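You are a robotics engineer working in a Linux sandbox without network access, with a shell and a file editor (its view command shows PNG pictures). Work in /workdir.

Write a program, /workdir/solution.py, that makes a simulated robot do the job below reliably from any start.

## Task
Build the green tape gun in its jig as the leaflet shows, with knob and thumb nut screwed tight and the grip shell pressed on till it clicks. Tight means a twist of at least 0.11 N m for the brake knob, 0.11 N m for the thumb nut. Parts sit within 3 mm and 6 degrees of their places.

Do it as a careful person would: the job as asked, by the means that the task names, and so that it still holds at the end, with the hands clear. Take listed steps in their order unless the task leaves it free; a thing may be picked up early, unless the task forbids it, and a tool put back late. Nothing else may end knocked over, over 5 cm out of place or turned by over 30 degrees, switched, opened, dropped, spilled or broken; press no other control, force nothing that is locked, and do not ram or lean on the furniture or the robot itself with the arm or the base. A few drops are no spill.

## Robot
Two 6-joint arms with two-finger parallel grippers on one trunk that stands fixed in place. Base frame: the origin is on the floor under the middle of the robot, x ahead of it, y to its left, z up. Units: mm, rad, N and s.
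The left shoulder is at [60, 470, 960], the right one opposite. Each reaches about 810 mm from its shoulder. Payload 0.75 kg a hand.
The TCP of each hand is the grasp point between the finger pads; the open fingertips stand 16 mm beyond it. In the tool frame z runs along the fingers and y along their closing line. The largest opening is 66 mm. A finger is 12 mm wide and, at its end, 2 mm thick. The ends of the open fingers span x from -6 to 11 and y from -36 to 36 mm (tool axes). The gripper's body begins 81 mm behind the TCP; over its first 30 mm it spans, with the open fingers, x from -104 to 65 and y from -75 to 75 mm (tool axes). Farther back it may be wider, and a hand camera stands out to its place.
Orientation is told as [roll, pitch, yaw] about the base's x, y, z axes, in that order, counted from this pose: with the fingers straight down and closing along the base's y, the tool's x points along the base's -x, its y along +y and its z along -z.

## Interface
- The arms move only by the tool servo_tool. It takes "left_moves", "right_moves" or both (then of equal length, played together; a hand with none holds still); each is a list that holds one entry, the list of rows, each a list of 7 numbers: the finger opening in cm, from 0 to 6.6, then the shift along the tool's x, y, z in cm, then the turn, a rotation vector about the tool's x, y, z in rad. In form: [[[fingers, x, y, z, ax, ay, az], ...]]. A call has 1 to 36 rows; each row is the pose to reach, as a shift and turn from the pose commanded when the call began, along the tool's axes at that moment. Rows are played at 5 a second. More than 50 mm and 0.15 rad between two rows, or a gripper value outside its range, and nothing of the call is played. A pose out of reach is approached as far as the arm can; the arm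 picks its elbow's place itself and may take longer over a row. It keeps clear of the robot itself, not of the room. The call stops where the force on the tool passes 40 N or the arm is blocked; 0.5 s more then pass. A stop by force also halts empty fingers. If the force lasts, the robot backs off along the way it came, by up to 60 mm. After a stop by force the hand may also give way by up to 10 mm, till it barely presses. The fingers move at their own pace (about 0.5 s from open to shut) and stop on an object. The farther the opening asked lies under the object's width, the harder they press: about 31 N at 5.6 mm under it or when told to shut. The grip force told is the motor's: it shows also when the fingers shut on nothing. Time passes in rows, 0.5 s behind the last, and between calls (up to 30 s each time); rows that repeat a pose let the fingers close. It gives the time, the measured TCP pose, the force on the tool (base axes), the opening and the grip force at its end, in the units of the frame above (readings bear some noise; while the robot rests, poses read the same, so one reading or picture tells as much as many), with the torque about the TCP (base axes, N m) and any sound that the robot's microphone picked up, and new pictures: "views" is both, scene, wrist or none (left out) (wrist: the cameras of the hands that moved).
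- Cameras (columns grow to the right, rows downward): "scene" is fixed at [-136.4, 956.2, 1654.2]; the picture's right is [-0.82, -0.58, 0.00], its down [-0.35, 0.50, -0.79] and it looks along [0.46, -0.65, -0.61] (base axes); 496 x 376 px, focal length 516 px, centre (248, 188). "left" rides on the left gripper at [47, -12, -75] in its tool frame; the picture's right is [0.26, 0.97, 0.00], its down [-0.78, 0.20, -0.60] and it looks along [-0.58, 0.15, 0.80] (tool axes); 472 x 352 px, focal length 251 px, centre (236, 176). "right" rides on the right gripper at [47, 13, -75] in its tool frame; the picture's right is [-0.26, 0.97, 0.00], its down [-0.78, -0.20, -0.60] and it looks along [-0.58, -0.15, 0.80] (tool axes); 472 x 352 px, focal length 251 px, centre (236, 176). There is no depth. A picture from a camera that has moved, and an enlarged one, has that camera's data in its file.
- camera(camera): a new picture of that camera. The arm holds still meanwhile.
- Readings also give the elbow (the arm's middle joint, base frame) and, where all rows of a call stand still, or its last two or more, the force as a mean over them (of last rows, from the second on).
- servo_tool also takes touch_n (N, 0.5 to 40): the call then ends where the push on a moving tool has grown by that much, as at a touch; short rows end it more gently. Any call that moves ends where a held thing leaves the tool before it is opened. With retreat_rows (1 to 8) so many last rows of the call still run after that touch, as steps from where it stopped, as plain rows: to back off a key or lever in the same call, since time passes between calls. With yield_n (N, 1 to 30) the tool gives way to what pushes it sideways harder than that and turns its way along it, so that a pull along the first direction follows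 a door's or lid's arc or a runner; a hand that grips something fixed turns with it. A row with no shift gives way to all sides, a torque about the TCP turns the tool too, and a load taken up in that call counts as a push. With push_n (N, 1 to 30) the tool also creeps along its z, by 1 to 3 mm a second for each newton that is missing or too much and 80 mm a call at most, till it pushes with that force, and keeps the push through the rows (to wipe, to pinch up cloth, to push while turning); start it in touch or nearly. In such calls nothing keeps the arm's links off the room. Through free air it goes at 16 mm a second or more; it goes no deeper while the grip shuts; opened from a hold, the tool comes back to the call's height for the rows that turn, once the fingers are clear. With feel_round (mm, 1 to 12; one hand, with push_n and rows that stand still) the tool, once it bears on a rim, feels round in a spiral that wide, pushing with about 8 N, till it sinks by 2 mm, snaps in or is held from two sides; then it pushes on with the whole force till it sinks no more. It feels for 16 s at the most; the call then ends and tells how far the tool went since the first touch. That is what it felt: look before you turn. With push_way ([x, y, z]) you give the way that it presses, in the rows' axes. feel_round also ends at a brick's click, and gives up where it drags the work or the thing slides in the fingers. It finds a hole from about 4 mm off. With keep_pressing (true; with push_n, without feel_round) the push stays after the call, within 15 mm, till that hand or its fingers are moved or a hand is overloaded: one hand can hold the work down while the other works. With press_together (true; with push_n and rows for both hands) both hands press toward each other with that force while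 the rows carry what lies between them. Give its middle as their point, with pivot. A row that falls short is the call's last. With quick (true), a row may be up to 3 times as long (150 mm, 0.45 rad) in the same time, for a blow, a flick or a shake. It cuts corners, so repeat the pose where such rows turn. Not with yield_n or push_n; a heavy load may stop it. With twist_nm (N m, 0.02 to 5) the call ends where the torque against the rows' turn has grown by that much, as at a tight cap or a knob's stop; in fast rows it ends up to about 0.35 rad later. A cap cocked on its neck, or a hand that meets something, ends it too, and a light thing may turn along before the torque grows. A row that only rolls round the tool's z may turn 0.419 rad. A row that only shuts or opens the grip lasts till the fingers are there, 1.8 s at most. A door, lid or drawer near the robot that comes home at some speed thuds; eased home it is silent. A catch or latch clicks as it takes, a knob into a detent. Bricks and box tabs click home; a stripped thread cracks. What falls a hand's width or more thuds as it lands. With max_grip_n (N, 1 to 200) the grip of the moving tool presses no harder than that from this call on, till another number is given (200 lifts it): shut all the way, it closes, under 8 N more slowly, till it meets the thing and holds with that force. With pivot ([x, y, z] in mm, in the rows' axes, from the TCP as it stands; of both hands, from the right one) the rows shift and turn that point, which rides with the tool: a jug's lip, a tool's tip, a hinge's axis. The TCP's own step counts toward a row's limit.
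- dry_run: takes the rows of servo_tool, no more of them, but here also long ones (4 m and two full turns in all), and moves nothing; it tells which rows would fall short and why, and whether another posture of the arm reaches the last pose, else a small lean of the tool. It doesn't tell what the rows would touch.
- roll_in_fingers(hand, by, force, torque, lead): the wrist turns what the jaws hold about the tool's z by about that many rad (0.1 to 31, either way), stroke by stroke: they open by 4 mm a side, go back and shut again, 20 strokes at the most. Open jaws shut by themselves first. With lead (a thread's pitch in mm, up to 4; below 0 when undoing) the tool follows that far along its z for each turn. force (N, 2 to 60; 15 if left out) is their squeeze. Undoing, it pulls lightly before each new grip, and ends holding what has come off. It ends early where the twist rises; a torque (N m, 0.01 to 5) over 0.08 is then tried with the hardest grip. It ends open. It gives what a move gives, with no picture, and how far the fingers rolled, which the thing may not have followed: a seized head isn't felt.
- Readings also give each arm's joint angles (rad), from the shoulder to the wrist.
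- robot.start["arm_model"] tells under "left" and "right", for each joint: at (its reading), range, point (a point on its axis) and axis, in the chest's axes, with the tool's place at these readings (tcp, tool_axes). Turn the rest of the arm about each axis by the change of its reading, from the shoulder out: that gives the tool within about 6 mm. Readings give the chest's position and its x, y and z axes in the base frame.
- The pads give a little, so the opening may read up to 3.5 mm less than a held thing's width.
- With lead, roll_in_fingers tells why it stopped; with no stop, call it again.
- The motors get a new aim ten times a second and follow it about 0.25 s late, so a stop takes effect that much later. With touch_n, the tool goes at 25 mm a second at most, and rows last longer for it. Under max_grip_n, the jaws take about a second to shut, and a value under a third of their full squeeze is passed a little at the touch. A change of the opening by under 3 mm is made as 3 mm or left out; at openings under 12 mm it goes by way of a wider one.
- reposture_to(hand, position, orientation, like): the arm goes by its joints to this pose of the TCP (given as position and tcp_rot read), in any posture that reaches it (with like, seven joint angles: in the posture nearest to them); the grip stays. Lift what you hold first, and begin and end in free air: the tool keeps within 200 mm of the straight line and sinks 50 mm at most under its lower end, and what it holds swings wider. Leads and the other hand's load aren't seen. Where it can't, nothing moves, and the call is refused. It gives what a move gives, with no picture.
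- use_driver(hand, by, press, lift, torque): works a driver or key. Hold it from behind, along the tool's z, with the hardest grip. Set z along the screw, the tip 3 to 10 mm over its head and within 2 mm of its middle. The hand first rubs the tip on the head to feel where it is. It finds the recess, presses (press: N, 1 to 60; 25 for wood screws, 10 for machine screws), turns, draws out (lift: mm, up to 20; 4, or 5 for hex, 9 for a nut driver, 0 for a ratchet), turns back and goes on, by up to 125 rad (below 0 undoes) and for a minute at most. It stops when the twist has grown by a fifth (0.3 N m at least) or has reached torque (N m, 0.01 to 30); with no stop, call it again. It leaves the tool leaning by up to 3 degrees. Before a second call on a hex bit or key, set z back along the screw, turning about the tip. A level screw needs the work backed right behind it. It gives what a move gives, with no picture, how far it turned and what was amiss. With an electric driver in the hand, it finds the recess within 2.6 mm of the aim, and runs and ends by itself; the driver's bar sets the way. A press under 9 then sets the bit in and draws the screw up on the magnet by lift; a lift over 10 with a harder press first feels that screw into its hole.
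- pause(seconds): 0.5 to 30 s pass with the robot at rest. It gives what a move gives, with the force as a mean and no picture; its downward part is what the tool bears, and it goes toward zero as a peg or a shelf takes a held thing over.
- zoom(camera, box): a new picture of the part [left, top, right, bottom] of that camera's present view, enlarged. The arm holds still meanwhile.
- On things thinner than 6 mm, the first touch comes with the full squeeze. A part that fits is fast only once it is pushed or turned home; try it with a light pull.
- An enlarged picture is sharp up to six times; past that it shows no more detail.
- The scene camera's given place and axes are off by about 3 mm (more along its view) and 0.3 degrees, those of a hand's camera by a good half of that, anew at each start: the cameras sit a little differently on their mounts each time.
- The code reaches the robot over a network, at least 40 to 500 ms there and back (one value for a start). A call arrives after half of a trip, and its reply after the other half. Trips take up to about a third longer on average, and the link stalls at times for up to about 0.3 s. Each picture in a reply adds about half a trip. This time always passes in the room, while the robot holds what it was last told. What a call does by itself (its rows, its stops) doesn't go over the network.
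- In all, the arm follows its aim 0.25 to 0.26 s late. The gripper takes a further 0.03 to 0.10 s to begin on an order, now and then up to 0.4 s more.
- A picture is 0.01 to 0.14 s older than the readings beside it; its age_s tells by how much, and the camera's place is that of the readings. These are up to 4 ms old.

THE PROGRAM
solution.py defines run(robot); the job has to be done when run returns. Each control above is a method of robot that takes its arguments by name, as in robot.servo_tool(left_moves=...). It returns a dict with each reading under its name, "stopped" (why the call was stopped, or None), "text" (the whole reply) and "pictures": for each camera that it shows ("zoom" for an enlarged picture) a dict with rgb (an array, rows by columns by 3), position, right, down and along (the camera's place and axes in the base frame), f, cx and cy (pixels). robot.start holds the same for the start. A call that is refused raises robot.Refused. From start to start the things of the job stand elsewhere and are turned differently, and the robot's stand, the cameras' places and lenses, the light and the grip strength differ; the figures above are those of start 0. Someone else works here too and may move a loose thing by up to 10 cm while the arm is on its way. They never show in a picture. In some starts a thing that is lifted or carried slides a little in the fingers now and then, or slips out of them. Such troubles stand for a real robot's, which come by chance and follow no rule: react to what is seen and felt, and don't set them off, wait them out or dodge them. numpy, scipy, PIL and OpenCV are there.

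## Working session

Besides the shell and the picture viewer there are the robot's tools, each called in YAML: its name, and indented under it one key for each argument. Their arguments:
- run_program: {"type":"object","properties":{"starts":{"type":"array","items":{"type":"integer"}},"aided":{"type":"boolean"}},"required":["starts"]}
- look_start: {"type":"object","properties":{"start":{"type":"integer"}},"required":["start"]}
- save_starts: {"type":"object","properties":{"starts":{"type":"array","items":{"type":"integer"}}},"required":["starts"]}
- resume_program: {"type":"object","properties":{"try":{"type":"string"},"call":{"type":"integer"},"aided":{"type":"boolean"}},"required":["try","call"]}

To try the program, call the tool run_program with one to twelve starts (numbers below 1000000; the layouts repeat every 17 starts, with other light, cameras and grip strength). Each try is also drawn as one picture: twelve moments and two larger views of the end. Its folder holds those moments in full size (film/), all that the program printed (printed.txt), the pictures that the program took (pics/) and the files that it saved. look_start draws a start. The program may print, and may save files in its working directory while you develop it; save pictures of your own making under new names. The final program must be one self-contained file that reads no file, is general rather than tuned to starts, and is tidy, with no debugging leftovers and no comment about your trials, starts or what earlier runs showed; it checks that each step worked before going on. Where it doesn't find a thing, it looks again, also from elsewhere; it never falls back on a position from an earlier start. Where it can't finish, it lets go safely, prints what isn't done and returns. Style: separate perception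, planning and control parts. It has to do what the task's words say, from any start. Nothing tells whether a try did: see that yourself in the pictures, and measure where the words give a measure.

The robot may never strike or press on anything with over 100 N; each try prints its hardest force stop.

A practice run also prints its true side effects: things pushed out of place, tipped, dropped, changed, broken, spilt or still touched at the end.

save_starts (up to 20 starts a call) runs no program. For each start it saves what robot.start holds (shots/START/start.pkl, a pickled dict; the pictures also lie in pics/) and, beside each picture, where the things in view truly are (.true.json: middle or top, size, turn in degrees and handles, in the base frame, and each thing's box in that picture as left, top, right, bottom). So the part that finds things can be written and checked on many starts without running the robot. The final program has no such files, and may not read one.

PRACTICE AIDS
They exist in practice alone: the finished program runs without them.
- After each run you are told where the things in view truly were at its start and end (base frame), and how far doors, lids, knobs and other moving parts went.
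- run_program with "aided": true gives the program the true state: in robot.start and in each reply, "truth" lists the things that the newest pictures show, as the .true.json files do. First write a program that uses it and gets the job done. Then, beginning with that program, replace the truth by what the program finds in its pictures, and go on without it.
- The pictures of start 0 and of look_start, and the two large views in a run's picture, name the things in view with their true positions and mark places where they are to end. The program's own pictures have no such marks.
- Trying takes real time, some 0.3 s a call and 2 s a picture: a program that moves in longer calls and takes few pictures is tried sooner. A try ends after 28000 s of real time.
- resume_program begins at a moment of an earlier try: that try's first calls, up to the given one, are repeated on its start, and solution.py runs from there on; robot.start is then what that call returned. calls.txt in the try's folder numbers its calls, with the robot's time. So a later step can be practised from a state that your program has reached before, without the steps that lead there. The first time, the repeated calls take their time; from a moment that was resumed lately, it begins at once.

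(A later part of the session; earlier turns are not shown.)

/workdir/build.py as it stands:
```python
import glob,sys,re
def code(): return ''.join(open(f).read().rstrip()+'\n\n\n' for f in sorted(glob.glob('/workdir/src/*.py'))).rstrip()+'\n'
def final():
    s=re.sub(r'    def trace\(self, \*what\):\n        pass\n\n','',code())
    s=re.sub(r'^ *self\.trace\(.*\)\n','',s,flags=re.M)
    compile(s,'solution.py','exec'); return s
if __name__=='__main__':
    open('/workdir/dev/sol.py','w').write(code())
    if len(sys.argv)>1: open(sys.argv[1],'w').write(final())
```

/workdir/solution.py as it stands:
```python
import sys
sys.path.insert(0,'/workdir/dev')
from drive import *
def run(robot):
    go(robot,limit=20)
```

```bash
cd /workdir && cat src/80_job.py
```

```text
# ======================================================================
# The job: every step is checked, and a failed one is taken up afresh
# ======================================================================

# Base-frame views for the left arm (x, y, z, heading, lean); the right arm mirrors them.
PARK = (330, 430, 1020, 0, 0)
SURVEY = np.array([(330, 430, 990, -70, 5), (500, 430, 1010, -70, 5), (410, 320, 1050, -10, -20),
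                   (480, 220, 980, 50, 0), (340, 130, 1000, -30, -10), (440, 170, 1010, -55, 0)])
SURVEY_SHIFTS = [(0, 0, 0, 0, 0), (-45, -35, -20, 25, 0), (20, 50, -15, -20, 12)]
SEARCH_ORDER = ("roll", "hub", "shell", "cheek", "wiper", "rubber", "knob", "washer", "nut", "guide")
SQUEEZE = dict(washer=8, hub=25, roll=30, knob=20, guide=20, rubber=20, wiper=22, cheek=28, nut=20, shell=28)
STEPS_PER_PART = 30
SNUG, TIGHT = 0.1, 0.18


class Setback(Exception):
    """A step did not work out."""


def expect(condition, complaint):
    if not condition:
        raise Setback(complaint)


def expect_done(stopped):
    expect(not stopped, f"the arm was stopped ({stopped})")


class Job:
    def __init__(self, robot):
        self.robot = robot
        self.calibration = Calibration(robot.start)
        self.scene = Scene()
        self.eyes = Eyes(robot, self.calibration, self.scene)
        self.planner = Planner(self.calibration)
        self.arms = {side: Arm(robot, side, self.calibration) for side in SIDES}
        self.searches = 0
        self.failed_picks = []
        self.misfit = self.at_post = False

    def trace(self, *what):
        pass

    # ---- getting about

    def other(self, arm):
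        return self.arms[opposite(arm.side)]

    @staticmethod
    def posture(arm, view):
        x, y, z, heading, lean = view
        sign = 1 if arm.side == "left" else -1
        return arm.linkage.solve(rigid(tool_rotation(sign * heading, lean), [x, sign * y, z]))

    def obstacles(self, without=None):
        return Obstacles(self.scene.clouds(without))

    @staticmethod
    def hand_body(arm):
        return Placed(arm.pose, None, hand_mesh(int(round(arm.width))), "hand")

    def travel(self, arm, joints):
        """Move to the joints by a way that is clear of the things and of the other hand."""
        expect(arm.linkage.room(joints) > -0.05, "the place is out of reach")
        points, margins = roomy(hand_cloud(int(max(arm.width, arm.opening))))
        if arm.part:
            load = apply(arm.held, arm.part.mesh.cloud[::12])
            points, margins = np.r_[points, load], np.r_[margins, np.full(len(load), 6.0)]
        other = self.other(arm)
        clouds = self.scene.clouds() + [apply(other.pose, self.hand_body(other).mesh.cloud)]
        if other.part:
            clouds.append(apply(other.pose @ other.held, other.part.mesh.cloud))
        way = self.planner.way(arm.side, arm.goal, joints, (points, margins), Obstacles(clouds))
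        stopped = arm.sweep(way, 22 if arm.part else 32)
        if stopped == ASTRAY:
            arm.jump(joints - [0, 0.2, 0, 0, 0, 0])
            stopped = arm.sweep([arm.goal, joints], 22)
        expect_done(stopped)

    def come_over(self, arm, pose, offset):
        """Travel to the offset from the pose, or to as much of it as is within reach."""
        self.park(self.other(arm))
        choices = arm.readings_for(np.array([shifted(pose, share * offset) for share in (1, 0.8, 0.6, 0.4)]))
        self.travel(arm, choices[np.argmax(arm.linkage.room(choices) > 0)])

    def park(self, arm):
        joints = self.posture(arm, PARK)
        if np.abs(joints - arm.goal).max() > 0.1:
            self.travel(arm, joints)

    # ---- finding things

    def tour(self, shift, move):
        """Pictures of the table from both hands: (side, picture, joints, opening)."""
        views = []
        for arm in self.arms.values():
            for view in SURVEY + shift:
                move(arm, self.posture(arm, view))
                views.append((arm.side, self.eyes.picture(arm.side), arm.joints, arm.width))
            move(arm, self.posture(arm, PARK))
        return views

    def get_bearings(self):
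        """Look the table over: where the board, the cameras, the hands and the parts truly are."""
        for arm in self.arms.values():
            arm.jump(self.posture(arm, PARK))
        for shift in SURVEY_SHIFTS:
            views = self.tour(shift, lambda arm, joints: arm.sweep([arm.goal, joints], 36))
            shots = self.eyes.orient(views)
            if shots:
                self.scene.note_surroundings(shots)
                for name in SEARCH_ORDER:
                    self.note_part(PARTS[name], shots)
                self.scene.note_clutter(shots)
                return
        raise Setback("the board with the jig was not found")

    def note_part(self, part, shots):
        body = find_part(part, shots, self.scene.others(part.name))
        if body is not None:
            self.scene.put(part, body.pose)
            self.trace("found", part, apply(body.pose, part.mesh.centre))

    def search(self, part):
        """Look for a lost part: on its post if it was lost there, and over the table from other places each time."""
        for arm in self.arms.values():
            arm.opening = WIDEST
            self.park(arm)
        self.searches += 1
        if self.at_post and self.searches % 2:
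            self.scene.put(part, self.scene.seat(part))
            self.see_seated(part)
        else:
            shift = SURVEY_SHIFTS[self.searches % len(SURVEY_SHIFTS)]
            self.note_part(part, self.eyes.placed_shots(self.tour(shift, self.travel)))
            expect(part.name in self.scene.bodies, "not found")

    def watch(self, arm, targets, anew=False):
        """Bring the other hand to where its camera sees the targets from the side, or from a new side."""
        watcher = self.other(arm)
        watching = self.eyes.has_in_view(watcher, targets.mean(0))
        if watching and not anew:
            return
        eyes = np.array([(hand.pose @ CAMERA_MOUNTS[hand.side])[:3, 3] for hand in (arm, watcher)[:1 + watching]])
        obstacles = Obstacles(self.scene.clouds() + [apply(arm.pose, self.hand_body(arm).mesh.cloud)])
        pose = self.planner.viewpoint(watcher.side, targets, eyes, obstacles)
        if pose is not None:
            watcher.opening = WIDEST
            self.travel(watcher, watcher.readings_for(pose))

    def look_at(self, part, pose, first, also=None):
        """Shots of a part that should be at the pose: from the first arm, and from the other if it has it in view."""
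        centre = apply(pose, part.mesh.centre)
        focus = centre if also is None else (centre + also) / 2
        radius = part.mesh.radius + np.linalg.norm(focus - centre) + 10
        arms = [first] + [self.other(first)] * self.eyes.has_in_view(self.other(first), centre)
        body = Placed(pose, None, part.mesh, part.name)
        return self.eyes.look({arm: [body, self.hand_body(self.other(arm))] for arm in arms}, focus, radius)

    def examine(self, arm, part, pose, measure, looks, also=None):
        """Measure a part that should be at the pose; while in doubt, the other hand looks from elsewhere."""
        for look in range(looks):
            if look:
                self.watch(arm, sight_marks(part, pose), anew=True)
            shots = self.look_at(part, pose, arm, also)
            match = measure(shots, self.scene.others(part.name))
            arm.seen_from(match.eye)
            self.trace("held" if arm.part else "seen", part, shots, *match[:3])
            if is_sure(match):
                break
        return match

    def see_lying(self, arm, part):
        """Measure a loose part from close by; it counts as lost if it is not there."""
        pose = self.scene.bodies[part.name].pose
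        match = self.examine(arm, part, pose, functools.partial(measure_lying, part, pose), 2)
        del self.scene.bodies[part.name]
        expect(is_sure(match), "not where it was")
        self.scene.put(part, match.pose)
        return match.pose

    def see_held(self, arm, also=None):
        """Measure how the part lies in the hand; returns its pose."""
        self.check_hold(arm)
        match = self.examine(arm, arm.part, arm.pose @ arm.held,
                             lambda *seen: measure_held(arm.part, arm.pose, arm.held, arm.width, *seen), 2, also)
        if is_sure(match) or match.support > 0.4 and np.less(gap(match.pose, arm.pose @ arm.held), (8, 15)).all():
            arm.held = inverse(arm.pose) @ match.pose
        return arm.pose @ arm.held

    # ---- taking and passing on

    def check_hold(self, arm):
        if arm.width < 0.5 * arm.span:
            arm.part = None
            raise Setback("slipped out of the fingers")

    def shut_on(self, arm, part, pose, grasp, leeway):
        """Grip the part; the fingers open again unless they find it as wide as it should be."""
        opening = arm.opening
        arm.relax()
        arm.squeeze(SQUEEZE[part.name])
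        self.trace("shut", part, arm.width, grasp.width)
        if not 0.7 * grasp.width - 1 < arm.width < grasp.width + leeway:
            arm.open_to(opening)
            return False
        arm.part, arm.held, arm.span = part, inverse(arm.pose) @ pose, grasp.width
        return True

    def shunned(self, pick):
        """The extra cost of a pick that is like one that has failed."""
        return sum(6.0 for pose in self.failed_picks if np.less(gap(pose, pick.pose), (12, 20)).all())

    def approach_part(self, part, option):
        """Come over the planned pose and look again; that pose moved with the part, or None if it lies otherwise."""
        arm, planned = self.arms[option.side], self.scene.bodies[part.name].pose
        arm.opening = option.opening
        self.come_over(arm, option.pose, 40 * approach(option.pose))
        pose = nearest_equivalent(part, self.see_lying(arm, part), planned)
        self.scene.put(part, pose)
        target = pose @ inverse(planned) @ option.pose
        alike = np.less(gap(centred(part, pose), centred(part, planned)), (6, 9)).all()
        return target if alike and arm.linkage.room(arm.readings_for(target, arm.goal)) > 0.005 else None

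    def pick(self, part):
        self.scene.put(part, right_way_up(part, self.scene.bodies[part.name].pose))
        surroundings = self.scene.bodies[part.name].pose, self.obstacles(), self.obstacles(part.name)
        self.planner.may_flip = surroundings[0][2, 2] < 0.7
        pick = self.planner.route(part, *surroundings, self.shunned)
        if pick is None or len(self.failed_picks) > 2 and not self.at_post:
            return self.nudge(part, self.planner.nudge(part, *surroundings))
        target = self.approach_part(part, pick)
        if target is None:
            return
        arm, way, pose = self.arms[pick.side], approach(target), self.scene.bodies[part.name].pose
        self.failed_picks.append(target)
        stopped = arm.close_in(target, way, 14)
        self.trace("at grasp", part, arm.side, arm.miss(target), pick.cost, pick.grasp.cost)
        if stopped or not self.shut_on(arm, part, pose, pick.grasp, 7):
            arm.shift(40 * way)
            raise Setback("the fingers missed it")
        del self.scene.bodies[part.name]
        arm.shift(UP * max(40, self.at_post * (ENTRY[part.name] + 12 - mouth_of(part, pose)[2])))
        self.failed_picks, self.misfit, self.at_post = [], False, False
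        self.see_held(arm)

    def nudge(self, part, plan):
        """Slide a part that cannot be taken as it lies along the table."""
        self.failed_picks = []
        if plan is None:
            del self.scene.bodies[part.name]
            raise Setback("no hand can take it as it seems to lie")
        arm, result = self.arms[plan.start.side], plan.result @ inverse(self.scene.bodies[part.name].pose)
        target = self.approach_part(part, plan.start)
        if target is None:
            return
        stopped = arm.close_in(target, approach(target), 14)
        if plan.presses and not stopped:
            arm.touch_down(8)
            arm.bear(4)
        if not (stopped or any(arm.shift(leg, 5) for leg in plan.legs)):
            self.scene.put(part, result @ self.scene.bodies[part.name].pose)
        self.trace("nudged", part, plan.legs, plan.presses, apply(arm.pose, FINGERTIP), arm.force)
        arm.relax()
        arm.shift(8 * (UP if plan.presses else -unit(plan.legs[0])))
        arm.shift(40 * approach(target))
        arm.open_to(WIDEST)
        self.see_lying(arm, part)

    def pass_on(self, arm):
        """Bring the held part one step nearer to its seat."""
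        self.check_hold(arm)
        move = self.planner.next_move(arm.side, arm.part, Grasp(inverse(arm.held), arm.width, 0), self.obstacles())
        self.trace("move", arm.part, arm.side, move and move[0])
        if move is None:
            part = arm.part
            self.lay_aside(arm)
            self.see_lying(arm, part)
        else:
            {"seat": self.seat, "hand over": self.hand_over, "set down": self.set_down}[move[0]](arm, move[1])

    def hand_over(self, giver, meeting):
        part, taker, taking = giver.part, self.other(giver), meeting.taking
        self.park(taker)
        self.travel(giver, giver.readings_for(meeting.place))
        giver.relax()
        self.check_hold(giver)
        expected = giver.pose @ giver.held
        taker.opening = taking.opening
        self.travel(taker, taker.readings_for(expected @ taking.pose @ rigid(None, -UP * 45)))
        blockers = [self.hand_body(giver), Placed(expected, None, part.mesh, part.name)]
        shots = self.eyes.look({taker: blockers}, apply(expected, part.mesh.centre), part.mesh.radius + 12)
        match = measure_offered(part, expected, shots, self.scene.others())
        self.trace("offered", part, shots, *match[:3])
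        pose = nearest_equivalent(part, match.pose, expected)
        target, back = pose @ taking.pose, -(pose @ taking.pose)[:3, 2]
        waiting, as_planned = taker.pose, gap(pose, expected)[1] < 30
        if is_sure(match) and not as_planned and is_pinched(part, inverse(giver.pose) @ pose, giver.width):
            giver.held = inverse(giver.pose) @ pose
        taken = is_sure(match) and as_planned and not taker.close_in(target, back, 22)
        self.trace("at grasp", part, taker.side, taker.miss(target))
        if not (taken and self.shut_on(taker, part, pose, taking.grasp, 2)):
            taker.glide(waiting)
            self.park(taker)
            giver.open_to(0)
            self.see_held(giver)
            raise Setback("the other hand could not take it over")
        giver.part = None
        giver.open_to(giver.width + 14)
        giver.shift(-50 * giver.pose[:3, 2])
        self.see_held(taker)
        self.park(giver)

    def let_go(self, arm, spare=10):
        """Open the fingers and draw them back."""
        part, pose = arm.part, arm.pose @ arm.held
        arm.relax()
        arm.open_to(arm.width + spare)
        arm.part = None
        self.scene.put(part, pose)
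        arm.shift(42 * approach(arm.pose))

    def set_down(self, arm, option):
        place = option.pose @ arm.held
        self.come_over(arm, option.pose, UP * 30)
        self.watch(arm, sight_marks(arm.part, arm.pose @ arm.held))
        self.see_held(arm)
        arm.glide(nearest_equivalent(arm.part, place, arm.pose @ arm.held) @ inverse(arm.held), 5)
        self.let_go(arm)

    def lay_aside(self, arm):
        """Lay the part on a free spot of the board, in whatever way the hand can."""
        part = arm.part
        option = self.planner.lay_down(arm.side, part, Grasp(inverse(arm.held), arm.width, 0), self.obstacles())
        expect(np.isfinite(option.cost), "no place to lay it down")
        self.come_over(arm, option.pose, UP * 30)
        arm.glide(option.pose, 5)
        self.let_go(arm)

    # ---- seating

    def line_up(self, arm, slant):
        """Hold the part over its post, a shade against the way it would skid; returns the seat, turned as the part is."""
        part = arm.part
        for _ in range(3):
            pose = self.see_held(arm, tip_of(part))
            seat = nearest_equivalent(part, self.scene.seat(part), pose) @ slant
            above = shifted(seat, UP * hover_height(part) - 0.5 * arm.lean())
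            miss, tilt = np.linalg.norm((mouth_of(part, above) - mouth_of(part, pose))[:2]), gap(seat, pose)[1]
            self.trace("line up", part, mouth_of(part, above) - mouth_of(part, pose), tilt)
            expect(miss < 25 and tilt < 25, "it has shifted in the fingers")
            expect_done(arm.settle(above @ inverse(arm.held), UP, 0.8))
            if miss < 2.5 and tilt < 2:
                break
        return seat

    def lower(self, arm, seat, enough, reach=0.0):
        """Lower the part to the pose; while it stays above the height that is enough, press and rub it, so far each way."""
        def mouth():
            return mouth_of(arm.part, arm.pose @ arm.held)

        arm.glide(seat @ inverse(arm.held), 4)
        self.trace("lower", arm.part, 0, mouth() - mouth_of(arm.part, seat), arm.force)
        if mouth()[2] < enough:
            return True
        for force, side in ((3, -1), (3, 1), (5, -1), (7, 1), (9, 0)):
            arm.bear(force)
            if side and mouth()[2] >= enough and (reach or not arm.part.round):
                off = (mouth() - mouth_of(arm.part, seat)) @ arm.lean()
                arm.rub(seat[:3, 3], side * reach - off, 0 if arm.part.round else 3)
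            self.trace("lower", arm.part, force, mouth() - mouth_of(arm.part, seat), arm.force)
            if mouth()[2] < enough:
                break
        sunk = mouth()[2] < enough
        arm.relax()
        return sunk

    def enter(self, arm, seat):
        """Get the lined-up part started on its post and see that it is; returns its height over the seat."""
        part = arm.part
        start = shifted(seat, UP * max(hover_height(part) - HOVER - 6.5, RELEASE.get(part.name, 0)) - 0.5 * arm.lean())
        for _ in range(2):
            sunk = self.lower(arm, start, ENTRY[part.name] - 2.3, 3.0)
            pose = self.see_held(arm, tip_of(part))
            if is_on_post(part, seat, pose):
                return mouth_of(part, pose)[2] - part.seat[2, 3]
            if not (sunk and is_on_post(part, seat, shifted(pose, -3.5 * UP))):
                break
        arm.shift(UP * (ENTRY[part.name] + 16 - mouth_of(part, pose)[2]))
        self.at_post = False
        raise Setback("it did not go onto its post")

    def seat(self, arm, option):
        """Slip the part over its post, see that it went on, lower it and let go."""
        part = arm.part
        release, hover, planned = RELEASE.get(part.name, 0), hover_height(part), option.pose @ arm.held
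        slant = rigid(nearest_equivalent(part, part.seat, planned)[:3, :3].T @ planned[:3, :3])
        self.come_over(arm, shifted(option.pose, UP * (hover - release)), UP * 18)
        expect_done(arm.glide(shifted(option.pose, UP * (hover - release)), 6))
        self.watch(arm, sight_marks(part, shifted(part.seat, UP * hover)))
        seat = self.line_up(arm, slant)
        self.at_post, self.searches = True, 0
        height = self.enter(arm, seat)
        seat = nearest_equivalent(part, self.scene.seat(part), seat) @ slant
        while height > release + 0.5:
            height = max(height - 9, release)
            if not self.lower(arm, shifted(seat, UP * height), part.seat[2, 3] + height + 3.5):
                break
        self.let_go(arm)
        self.scene.put(part, shifted(seat, UP * (release if part.name in THREADED else 0)))

    def see_seated(self, part):
        """Look at the part on its post; returns how high above its seat it is."""
        arm = min(self.arms.values(), key=lambda arm: gap(arm.pose, part.seat)[0])
        pose = self.scene.bodies[part.name].pose
        arm.open_to(WIDEST)
        self.watch(arm, sight_marks(part, pose))
        if not self.eyes.has_in_view(arm, apply(pose, part.mesh.centre)):
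            arm = self.other(arm)
        seat = nearest_equivalent(part, self.scene.seat(part), pose)
        match = self.examine(arm, part, pose, functools.partial(measure_seated, part, seat), 3)
        del self.scene.bodies[part.name]
        expect(is_sure(match), "not seen on its post")
        self.scene.put(part, match.pose)
        expect(is_on_post(part, seat, match.pose), "it is not on its post")
        return (centred(part, match.pose) - centred(part, seat))[2, 3]

    # ---- making fast

    def screw(self, part):
        """Turn the part down its thread stroke by stroke, until it twice withstands the full twist."""
        side, poses = self.planner.stroke(part, self.obstacles(part.name))
        expect(side, "no hand can turn it")
        arm, opening = self.arms[side], GRASPS[part.name][0].width + 12
        height = (centred(part, self.scene.bodies[part.name].pose) - centred(part, part.seat))[2, 3]
        arm.opening = opening
        self.come_over(arm, shifted(poses[len(poses) // 2], UP * height), UP * 30)
        self.eyes.look({arm: []}, top_of(part), 40)
        poses = self.scene.frame.pose @ poses
        arm.glide(shifted(poses[len(poses) // 2], UP * height))
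        arm.pass_through(shifted(poses[len(poses) // 2::-2], UP * height))
        turned, stops = 0.0, 0
        while stops < 3:
            expect(turned < 10 * 360, "it does not come tight")
            start = shifted(poses[0], UP * max(height - turned / 360, 0))
            if np.linalg.norm(arm.miss(start)) > 2.5:
                expect_done(arm.settle(start, UP, 2.0))
            first, arm.opening = arm.pose, 0
            self.trace("stroke", part, arm.miss(start), stops, turned)
            step, twist, grip = (3, TIGHT, FULL_GRIP) if stops else (7.4, SNUG, 16)
            stopped = arm.pass_through(screwed(first, self.scene.seat(part), 5 * (len(poses) - 1), step),
                                       fingers_first=True, twist_nm=twist, max_grip_n=grip)
            angle, width = gap(first, arm.pose)[1], arm.width
            self.trace("turned", part, angle, width, arm.force, stopped)
            turned += angle
            stops = stops + 1 if stopped and "torque" in stopped and (angle < 15 or stops < 2) else 0
            arm.opening = opening
            if stopped:
                arm.open_to(opening)
            back = shifted(poses[:int(angle / 5) + 1], UP * max(height - turned / 360, 0))
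            arm.pass_through(np.r_[back[:0:-2], back[:1], back[:1]], fingers_first=True, quick=True, max_grip_n=FULL_GRIP)
            if abs(width - GRASPS[part.name][0].width) > 4:
                arm.shift(UP * 30)
                raise Setback("the fingers missed it")
        self.scene.put(part, self.scene.seat(part))
        arm.shift(UP * 16)
        arm.pass_through(shifted(poses[:len(poses) // 2], UP * 16))
        arm.shift(30 * approach(arm.pose))

    def push_down(self, part, place, forces):
        """Press on a place of the part with the shut fingertips, harder each time, until it clicks; True if it did."""
        option = self.planner.touch(place + UP * 9, self.obstacles(part.name), [-UP * 15])
        expect(np.isfinite(option.cost), "no hand can press on it")
        arm = self.arms[option.side]
        arm.opening = 0
        self.come_over(arm, option.pose, UP * 20)
        expect_done(arm.settle(option.pose, UP, 1.5))
        arm.touch_down(11)
        self.trace("touch", part, apply(arm.pose, FINGERTIP) - place, arm.force)
        for force in forces:
            if arm.clicked or arm.bear(force):
                break
            self.trace("pushed", part, force, apply(arm.pose, FINGERTIP) - place, arm.force)
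        arm.relax()
        arm.shift(UP * 14)
        arm.shift(26 * approach(option.pose))
        return arm.clicked

    def press_shell(self, part, height):
        """Press on the middle of the shell, then on its ends, until it is heard to click."""
        return any(arm.clicked for arm in self.arms.values()) or any(
            self.push_down(part, apply(self.scene.seat(part), [x, 0, part.height + height]), range(6, 31, 4))
            for x in (0, 28, -28))

    def finish(self, part):
        """Bring a part that is on its post all the way home; True once it is there."""
        height = self.see_seated(part)
        if part.name == "shell":
            self.misfit = not self.press_shell(part, max(height, 0))
            return not self.misfit
        if part.name in THREADED:
            self.screw(part)
            self.calibration.loosen(3, 1)
            height = self.see_seated(part)
        elif height > 2.5:
            self.push_down(part, top_of(part) + UP * height, (3, 6))
            height = self.see_seated(part)
        self.misfit = height > 2.5 and part.name not in THREADED
        return height < 2.5

    # ---- the whole

    def step(self, part):
        """Do what comes next for the part; True when it is fitted."""
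        holders = [arm for arm in self.arms.values() if arm.part]
        if holders:
            self.pass_on(holders[0])
        elif part.name not in self.scene.bodies:
            self.search(part)
        elif is_on_post(part, self.scene.seat(part), self.scene.bodies[part.name].pose) and not self.misfit:
            return self.finish(part)
        else:
            self.pick(part)
        return False

    def fit(self, part):
        self.failed_picks, self.at_post, self.planner.whim = [], False, 0.0
        self.calibration.loosen(0.7, 0.2)
        for arm in self.arms.values():
            arm.clicked = False
        for _ in range(STEPS_PER_PART):
            try:
                if self.step(part):
                    self.scene.note_fitted(part)
                    return True
            except (Setback, self.robot.Refused) as trouble:
                print(f"{part.name}: {trouble}")
                self.planner.whim = min(self.planner.whim + 0.6, 2.0)
        return False

    def stand_back(self):
        """Lay down whatever is held and take both hands clear."""
        for arm in self.arms.values():
            for action in (self.lay_aside, self.park) if arm.part else (self.park,):
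                try:
                    action(arm)
                except (Setback, self.robot.Refused) as trouble:
                    print(f"{arm.side} hand: {trouble}")


def run(robot):
    job, left = Job(robot), list(PARTS)
    try:
        job.get_bearings()
        while left and job.fit(PARTS[left[0]]):
            left.pop(0)
    except (Setback, robot.Refused) as trouble:
        print(trouble)
    job.stand_back()
    print("Not done: " + ", ".join(left) if left else "The tape gun is built.")
```

```bash
cd /workdir && python3 build.py solution.py && cp -r src dev/src_bak7 && wc solution.py && grep -n "trace\|open(\|pickle" solution.py | head; cat src/60_control.py
```

```text
  2853  16755 143832 solution.py
746:def adjust(traces, blurs):
748:    traces = [t for t in traces if len(t.ids)]
749:    free = list({id(n): n for t in traces for n in (t.body, t.shot.camera) if n.prior is not None}.values())
756:        for trace in traces:
757:            world, slope, residual, weight = trace.equations(blur)
759:            for node, sign in ((trace.body, 1), (trace.shot.camera, -1)):
775:    """Fit from coarse to fine; returns the last traces."""
778:        traces = [Trace(s, b, everything, reach, limit) for s in shots for b in bodies]
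780:        adjust(traces, np.geomspace(reach / 2, 0.8 if last else reach / 4.5, 5))
782:            return traces
# ======================================================================
# Control: soft arms, moved so that their readings arrive where they should
# ======================================================================


FULL_GRIP = 200
ASTRAY = "it could not keep to its way"


def eased(steps):
    """Shares of a move for about so many full steps, starting and ending gently."""
    speeds = np.r_[0.4, np.ones(max(int(np.ceil(steps - 1.0)), 1)), 0.45, 0.15]
    return np.cumsum(speeds) / speeds.sum()


class Arm:
    """One arm and its gripper.  Poses are true ones, in the work frame."""

    SAG = np.array([0, 32, 32, 0, 0, 0]) / 1000
    FRICTION = np.array([1.7, 15, 8.5, 3, 3.5, 4]) / 1000
    STIFFNESS = np.array([75, 280, 250, 70, 70, 70])

    def __init__(self, robot, side, calibration):
        self.robot, self.side, self.calibration = robot, side, calibration
        self.linkage = calibration.linkages[side]
        self.clicked = False
        self.note(robot.start)
        self.aim = self.goal = self.joints
        self.sense, self.trim = np.zeros((2, 6))
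        self.unsure = True
        self.error = np.eye(4)
        self.opening = WIDEST
        self.part = self.held = self.span = None

    def note(self, reply):
        turn = Rotation.from_euler("xyz", reply[self.side + "_tcp_rot"]).as_matrix() @ TOOL_DOWN
        rough = np.array(reply[self.side + "_joint angles"])[Linkage.MOVING]
        joints = self.linkage.solve(rigid(turn, reply[self.side + "_position"]), rough)
        self.joints = joints if np.abs(joints - rough).max() < 0.03 else rough
        self.width = reply[self.side + "_grip_width"]
        self.force = np.array(reply[self.side + "_contact_force"])
        self.torque = np.array(reply[self.side + "_wrist_torque"])
        self.reply = reply
        self.clicked |= bool(re.search(r"heard:.*(snap|click)", reply.get("text", "")))

    def pose_at(self, joints):
        return self.calibration.tool(self.side, joints) @ self.error

    @property
    def pose(self):
        return self.pose_at(self.joints)

    def seen_from(self, camera):
        """Take note of where the hand's camera was found to be."""
        self.error = inverse(self.calibration.tool(self.side, self.joints)) @ camera @ inverse(self.calibration.mounts[self.side].pose)

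    def readings_for(self, poses, near=None):
        return self.calibration.joints(self.side, poses @ inverse(self.error), near)

    def jump(self, joints):
        """Go by the robot's own joint move, which also tells exactly what the arm aims at."""
        aim = joints - self.SAG * self.linkage.loads(joints)
        pose = self.linkage.forward(aim)
        self.unsure = False
        self.note(self.robot.reposture_to(
            hand=self.side, position=pose[:3, 3].tolist(), like=np.insert(aim, 2, 0).tolist(),
            orientation=Rotation.from_matrix(pose[:3, :3] @ TOOL_DOWN).as_euler("xyz").tolist()))
        self.aim, self.goal = aim, self.joints
        self.sense, self.trim = np.zeros((2, 6))

    def subdivided(self, aims, quick):
        """The aims after the first, with more put in wherever a step is longer than a row may be."""
        rows = []
        for first, last in zip(aims, aims[1:]):
            mm, degrees = gap(*self.linkage.forward(np.array([first, last])))
            length = max(mm / 42, degrees / 7.5, np.abs(last - first).max() / 0.2) / (2.5 if quick else 1)
            rows.extend([last] if length < 1 else self.subdivided(np.linspace(first, last, 2 + int(length)), quick))
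        return np.array(rows)

    def play(self, aims, **options):
        """Send the aims as rows; returns why the robot stopped early, if it did."""
        aims = self.subdivided([self.aim, *aims], "quick" in options)
        while len(aims):
            moves = inverse(self.linkage.forward(self.aim)) @ self.linkage.forward(aims[:36])
            turns = Rotation.from_matrix(moves[:, :3, :3]).as_rotvec()
            count = np.r_[np.linalg.norm(turns, axis=1) > 2.6, True].argmax()
            rows = np.c_[np.full(len(moves), self.opening), moves[:, :3, 3]] / 10
            self.note(self.robot.servo_tool(**{self.side + "_moves": [np.c_[rows, turns][:count].tolist()]}, **options))
            self.aim, aims = aims[count - 1], aims[count:]
            astray = "out of reach" in self.reply["text"] or np.abs(self.joints - self.aim).max() > 0.6
            if self.reply["stopped"] or astray:
                self.aim = self.goal = self.joints
                self.unsure = True
                return self.reply["stopped"] or ASTRAY
        return None

    def follow(self, path, fade=False, fingers_first=False, **options):
        """Lead the readings along the path, allowing for gravity and friction."""
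        if self.unsure:
            with contextlib.suppress(self.robot.Refused):
                self.jump(self.joints)
        aims = [self.aim] if fingers_first else []
        for joints, share in zip(path, np.linspace(1, 0, len(path) + 1)[1:]):
            self.sense = np.clip(self.sense + (joints - self.goal) / 0.003, -1, 1)
            self.goal = joints
            aims.append(joints - self.SAG * self.linkage.loads(joints) + self.FRICTION * self.sense
                        + self.trim * (share if fade else 1))
        self.trim = self.trim * (not fade)
        return self.play(aims, **options)

    def sweep(self, stops, speed=30.0):
        """Move by the joints through the stops, at most speed mm to a row."""
        fine = np.concatenate([np.linspace(a, b, 12) for a, b in zip(stops, stops[1:])])
        poses = self.linkage.forward(fine)
        steps = [max(mm, 6 * degrees, 300 * np.abs(turn).max()) / speed + 1e-6
                 for (mm, degrees), turn in zip(map(gap, poses, poses[1:]), np.diff(fine, axis=0))]
        along = np.r_[0, np.cumsum(steps)]
        return self.follow(np.array([np.interp(eased(along[-1]) * along[-1], along, angles) for angles in fine.T]).T, True)

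    def pass_through(self, poses, **options):
        """Move through the poses, as far as they are within reach."""
        path = [self.goal]
        for pose in poses:
            joints = self.readings_for(pose, path[-1])
            if self.linkage.room(joints) < -0.05:
                break
            path.append(joints)
        return self.follow(path[1:], **options) if len(path) > 1 else "out of reach"

    def glide(self, pose, speed=10.0, **options):
        """Move along the straight line to the pose."""
        first = self.pose_at(self.goal)
        mm, degrees = gap(first, pose)
        return self.pass_through([blend(first, pose, share) for share in eased(max(mm, 4 * degrees) / speed)], **options)

    def shift(self, offset, speed=8.0):
        return self.glide(shifted(self.pose_at(self.goal), offset), speed)

    def miss(self, pose):
        return pose[:3, 3] - self.pose[:3, 3]

    def settle(self, pose, way, tolerance):
        """Come to the pose from the given way, and again with a corrected aim until it is met."""
        stopped = self.glide(pose)
        for _ in range(3):
            miss = self.miss(pose)
            if stopped or np.linalg.norm(miss - 0.7 * (miss @ way) * way) < tolerance:
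                break
            joints = self.goal
            self.trim = self.trim + np.clip(0.5 * (joints - self.joints), -0.01, 0.01)
            out = np.nan_to_num(self.readings_for(shifted(pose, 14 * way), joints) - joints)
            back = np.where(out < 0, -1, 1) * np.clip(np.abs(out), [0.007, 0.016, 0.016, 0.014, 0.014, 0.014], 0.05)
            stopped = self.follow([joints + back * share for share in (0.6, 1, 1, 0.65, 0.3, 0.08, 0)])
        return stopped

    def close_in(self, pose, way, distance):
        """Go straight in to the pose from so far out; a hand that arrives beside it backs out and aims again."""
        aim = pose
        for attempt in range(3):
            if attempt:
                self.glide(shifted(aim, distance * way))
            stopped = self.settle(shifted(aim, distance * way), way, 1.6) or self.glide(aim, 6)
            miss = self.miss(pose)
            if stopped or np.linalg.norm(miss) < 2.0:
                break
            aim = shifted(aim, 0.7 * np.clip(miss, -4, 4))
        return stopped

    def relax(self):
        """Aim at where the arm is, so that it neither presses nor creeps."""
        self.goal, self.sense = self.joints, np.zeros(6)
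        self.follow([self.goal])

    def touch_down(self, distance):
        """Sink gently by the distance, or onto what is there."""
        self.shift(-UP * distance, 4)
        self.relax()

    def give(self, force):
        """How far the joints give under a force that pushes the fingertips up."""
        tips = self.linkage.forward(self.joints + np.r_[np.zeros((1, 6)), 1e-3 * np.eye(6)]) @ np.r_[FINGERTIP, 1]
        return force * (tips[1:, 2] - tips[0, 2]) / self.STIFFNESS

    def lean(self):
        """The level direction in which a part skids when the hand is merely lowered onto something."""
        moved = self.pose_at(self.joints + self.give(1.0)) - self.pose
        return unit((moved @ np.r_[FINGERTIP, 1])[:3] * [1, 1, 0])

    def bear(self, force):
        """Press straight down on what is under the hand with about so many newtons."""
        return self.follow(np.linspace(self.goal, self.joints - self.give(force), 5)[[1, 2, 3, 4, 4]])

    def rub(self, place, distance, degrees):
        """Slide so far the way that a part skids, twisting both ways about the upright through the place."""
        shares = np.linspace(0, 1, 15 if degrees else 7)[1:]
        turns = spin(2, np.radians(degrees) * np.sin(2 * np.pi * shares))
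        poses = rigid(None, place) @ turns @ rigid(None, -place) @ self.pose_at(self.goal)
        self.pass_through(shifted(poses, np.outer(distance * shares, self.lean())))

    def open_to(self, opening):
        self.opening = float(np.clip(opening, 0, WIDEST))
        for _ in range(3):
            self.play([self.aim], max_grip_n=FULL_GRIP)
            if self.width > self.opening - 4:
                break

    def squeeze(self, force):
        """Shut the fingers until they press with the force."""
        self.opening = 0.0
        for _ in range(4):
            self.play([self.aim], max_grip_n=force)
            if self.reply[self.side + "_finger_force"] > 0.7 * min(force, 22):
                break
```

run_program:
  starts: [100,101,102,103]

```text
start 100: the program ran to its end; ended at 2119 s after 843 calls; force stops 0; side effects: none; picture: runs/035_start100/film.png
truly, at the start (base frame, mm): felt washer middle [480.0, 125.0, 765.0], turned -90.0 degrees; tape hub middle [457.0, 223.0, 784.0], turned 73.0 degrees; red tape roll middle [624.0, 318.0, 775.0], turned -28.0 degrees; rubber roller middle [508.0, -225.0, 780.0], turned -107.0 degrees; guide roller middle [710.0, -186.0, 761.0], turned 36.0 degrees; tape wiper middle [490.0, -350.0, 779.0], turned 0.0 degrees; cheek plate middle [580.0, -305.0, 765.0], turned -90.0 degrees; brake knob middle [610.0, 128.0, 762.0], turned -14.0 degrees; thumb nut middle [387.0, -30.0, 746.0], turned -1.0 degrees; grip shell middle [667.0, -283.0, 761.0], turned -109.0 degrees; tape gun board middle [555.0, -50.0, 757.0], turned -90.0 degrees; tape gun frame middle [564.0, -61.0, 793.0], turned -90.0 degrees
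truly, at the end (base frame, mm): tape hub middle [600.0, 24.0, 791.0], turned 145.0 degrees; red tape roll middle [600.0, 24.0, 788.0], turned -106.0 degrees; rubber roller middle [522.0, -26.0, 783.0], turned -96.0 degrees; guide roller middle [539.0, -57.0, 783.0], turned 131.0 degrees; tape wiper middle [497.0, 22.0, 783.0], turned -62.0 degrees; cheek plate middle [522.0, -26.0, 812.0], turned -61.0 degrees; brake knob middle [600.0, 24.0, 830.0], turned 21.0 degrees; thumb nut middle [522.0, -26.0, 822.0], turned 41.0 degrees; grip shell middle [596.0, -124.0, 790.0], turned -90.0 degrees
truly, parts that move: clear tape end turns from 0 (shut) to 140 (open) degrees: 0 at the start, 0 to 0 on the way, 0 at the end; orange gun brake knob turns from 0 (shut) to 180 (open) degrees: 0 at the start, 0 to 0 on the way, 0 at the end; orange gun hub turns from 0 (shut) to 360 (open) degrees: -0 at the start, -0 to -0 on the way, -0 at the end; orange gun tape guide turns from 0 (shut) to 38 (open) degrees: -0.2 at the start, -0.2 to -0.2 on the way, -0.2 at the end; first clear tape length turns from 0 (shut) to 140 (open) degrees: -0 at the start, -0 to -0 on the way, -0 at the end; second clear tape length turns from 0 (shut) to 140 (open) degrees: 0 at the start, 0 to 0 on the way, 0 at the end; orange gun roller turns from 0 (shut) to 360 (open) degrees: -0 at the start, -0 to -0 on the way, -0 at the end
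guide: no hand can take it as it seems to lie
guide: no hand can take it as it seems to lie
guide: no hand can take it as it seems to lie
The tape gun is built.

start 101: the program ran to its end; ended at 2440 s after 1005 calls; force stops 0; side effects: none; picture: runs/035_start101/film.png
truly, at the start (base frame, mm): felt washer middle [480.0, 125.0, 765.0], turned -90.0 degrees; tape hub middle [381.0, 138.0, 770.0], turned 125.0 degrees; red tape roll middle [705.0, 262.0, 774.0], turned 41.0 degrees; rubber roller middle [678.0, -136.0, 780.0], turned 99.0 degrees; guide roller middle [539.0, -202.0, 780.0], turned 103.0 degrees; tape wiper middle [602.0, -400.0, 759.0], turned 32.0 degrees; cheek plate middle [580.0, -305.0, 765.0], turned -90.0 degrees; brake knob middle [676.0, 101.0, 762.0], turned 63.0 degrees; thumb nut middle [380.0, -116.0, 746.0], turned -171.0 degrees; grip shell middle [503.0, -408.0, 760.0], turned -127.0 degrees; tape gun frame middle [564.0, -61.0, 793.0], turned -90.0 degrees; tape gun board middle [555.0, -50.0, 757.0], turned -90.0 degrees
truly, at the end (base frame, mm): tape hub middle [601.0, 24.0, 791.0], turned -146.0 degrees; red tape roll middle [600.0, 24.0, 788.0], turned 20.0 degrees; rubber roller middle [522.0, -25.0, 783.0], turned 70.0 degrees; guide roller middle [538.0, -56.0, 783.0], turned 49.0 degrees; tape wiper middle [498.0, 23.0, 783.0], turned -63.0 degrees; cheek plate middle [522.0, -25.0, 812.0], turned 117.0 degrees; brake knob middle [601.0, 24.0, 830.0], turned 53.0 degrees; thumb nut middle [522.0, -25.0, 822.0], turned -86.0 degrees; grip shell middle [595.0, -124.0, 790.0], turned -91.0 degrees
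truly, parts that move: first clear tape length turns from 0 (shut) to 140 (open) degrees: -0 at the start, -0 to -0 on the way, -0 at the end; orange gun brake knob turns from 0 (shut) to 180 (open) degrees: 0 at the start, 0 to 0 on the way, 0 at the end; orange gun hub turns from 0 (shut) to 360 (open) degrees: -0 at the start, -0 to -0 on the way, -0 at the end; orange gun tape guide turns from 0 (shut) to 38 (open) degrees: -0.2 at the start, -0.2 to -0.2 on the way, -0.2 at the end; second clear tape length turns from 0 (shut) to 140 (open) degrees: 0 at the start, 0 to 0 on the way, 0 at the end; orange gun roller turns from 0 (shut) to 360 (open) degrees: -0 at the start, -0 to -0 on the way, -0 at the end
wiper: the other hand could not take it over
wiper: it did not go onto its post
wiper: it did not go onto its post
shell: not where it was
shell: it did not go onto its post
The tape gun is built.

start 102: the program ran to its end; ended at 1302 s after 648 calls; force stops 0; side effects: none; picture: runs/035_start102/film.png
truly, at the start (base frame, mm): felt washer middle [430.0, 275.0, 765.0], turned -90.0 degrees; tape hub middle [415.0, 429.0, 784.0], turned 93.0 degrees; red tape roll middle [557.0, 386.0, 778.0], turned -114.0 degrees; rubber roller middle [445.0, -60.0, 780.0], turned -90.0 degrees; guide roller middle [662.0, -123.0, 747.0], turned -94.0 degrees; tape wiper middle [574.0, -175.0, 762.0], turned -103.0 degrees; cheek plate middle [530.0, -155.0, 765.0], turned -91.0 degrees; brake knob middle [545.0, 266.0, 762.0], turned -7.0 degrees; grip shell middle [603.0, -263.0, 759.0], turned -112.0 degrees; tape gun board middle [505.0, 100.0, 757.0], turned -90.0 degrees; tape gun frame middle [514.0, 89.0, 793.0], turned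 -90.0 degrees
truly, at the end (base frame, mm): tape hub middle [551.0, 175.0, 791.0], turned 24.0 degrees; red tape roll middle [551.0, 175.0, 788.0], turned -126.0 degrees; rubber roller middle [472.0, 126.0, 783.0], turned -98.0 degrees; guide roller middle [488.0, 95.0, 783.0], turned 138.0 degrees; tape wiper middle [447.0, 173.0, 783.0], turned -63.0 degrees; cheek plate middle [472.0, 126.0, 812.0], turned -63.0 degrees; brake knob middle [551.0, 175.0, 830.0], turned 20.0 degrees; thumb nut middle [472.0, 126.0, 822.0], turned -75.0 degrees; grip shell middle [545.0, 27.0, 790.0], turned -91.0 degrees
truly, parts that move: orange gun brake knob turns from 0 (shut) to 180 (open) degrees: 0 at the start, 0 to 0 on the way, 0 at the end; orange gun hub turns from 0 (shut) to 360 (open) degrees: -0 at the start, -0 to -0 on the way, -0 at the end; orange gun tape guide turns from 0 (shut) to 38 (open) degrees: -0.2 at the start, -0.2 to -0.2 on the way, -0.2 at the end; orange gun roller turns from 0 (shut) to 360 (open) degrees: -0 at the start, -0 to -0 on the way, -0 at the end; first clear tape length turns from 0 (shut) to 140 (open) degrees: -0 at the start, -0 to -0 on the way, -0 at the end; second clear tape length turns from 0 (shut) to 140 (open) degrees: 0 at the start, 0 to 0 on the way, 0 at the end
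The tape gun is built.

start 103: the program ran to its end; ended at 2565 s after 1106 calls; force stops 0; side effects: none; picture: runs/035_start103/film.png
truly, at the start (base frame, mm): felt washer middle [480.0, 125.0, 765.0], turned -90.0 degrees; tape hub middle [379.0, 100.0, 770.0], turned -76.0 degrees; red tape roll middle [692.0, 273.0, 774.0], turned -171.0 degrees; rubber roller middle [492.0, -235.0, 780.0], turned -96.0 degrees; guide roller middle [557.0, -212.0, 780.0], turned -115.0 degrees; tape wiper middle [528.0, -381.0, 759.0], turned -111.0 degrees; cheek plate middle [580.0, -305.0, 765.0], turned -90.0 degrees; brake knob middle [575.0, 109.0, 762.0], turned -15.0 degrees; thumb nut middle [393.0, -13.0, 746.0], turned -29.0 degrees; grip shell middle [692.0, -360.0, 759.0], turned 102.0 degrees; tape gun frame middle [564.0, -61.0, 793.0], turned -90.0 degrees; tape gun board middle [555.0, -50.0, 757.0], turned -90.0 degrees
truly, at the end (base frame, mm): tape hub middle [601.0, 25.0, 791.0], turned -136.0 degrees; red tape roll middle [601.0, 25.0, 788.0], turned 158.0 degrees; tape wiper middle [498.0, 23.0, 783.0], turned -63.0 degrees; cheek plate middle [522.0, -25.0, 812.0], turned -63.0 degrees; brake knob middle [601.0, 25.0, 830.0], turned -44.0 degrees; thumb nut middle [522.0, -25.0, 822.0], turned -87.0 degrees; grip shell middle [730.0, -363.0, 747.0], turned 93.0 degrees
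truly, parts that move: orange gun brake knob turns from 0 (shut) to 180 (open) degrees: 0 at the start, 0 to 0 on the way, 0 at the end; orange gun hub turns from 0 (shut) to 360 (open) degrees: -0 at the start, -0 to -0 on the way, -0 at the end; orange gun tape guide turns from 0 (shut) to 38 (open) degrees: -0.2 at the start, -0.2 to -0.2 on the way, -0.2 at the end; first clear tape length turns from 0 (shut) to 140 (open) degrees: -0 at the start, -0 to -0 on the way, -0 at the end; second clear tape length turns from 0 (shut) to 140 (open) degrees: 0 at the start, 0 to 0 on the way, 0 at the end; orange gun roller turns from 0 (shut) to 360 (open) degrees: -0 at the start, -0 to -0 on the way, -0 at the end
guide: no hand can take it as it seems to lie
shell: no hand can take it as it seems to lie
shell: no hand can take it as it seems to lie
shell: no hand can take it as it seems to lie
shell: no hand can take it as it seems to lie
shell: no hand can take it as it seems to lie
shell: no hand can take it as it seems to lie
shell: no hand can take it as it seems to lie
shell: no hand can take it as it seems to lie
shell: no hand can take it as it seems to lie
shell: no hand can take it as it seems to lie
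shell: no hand can take it as it seems to lie
shell: no hand can take it as it seems to lie
shell: no hand can take it as it seems to lie
Not done: shell
```

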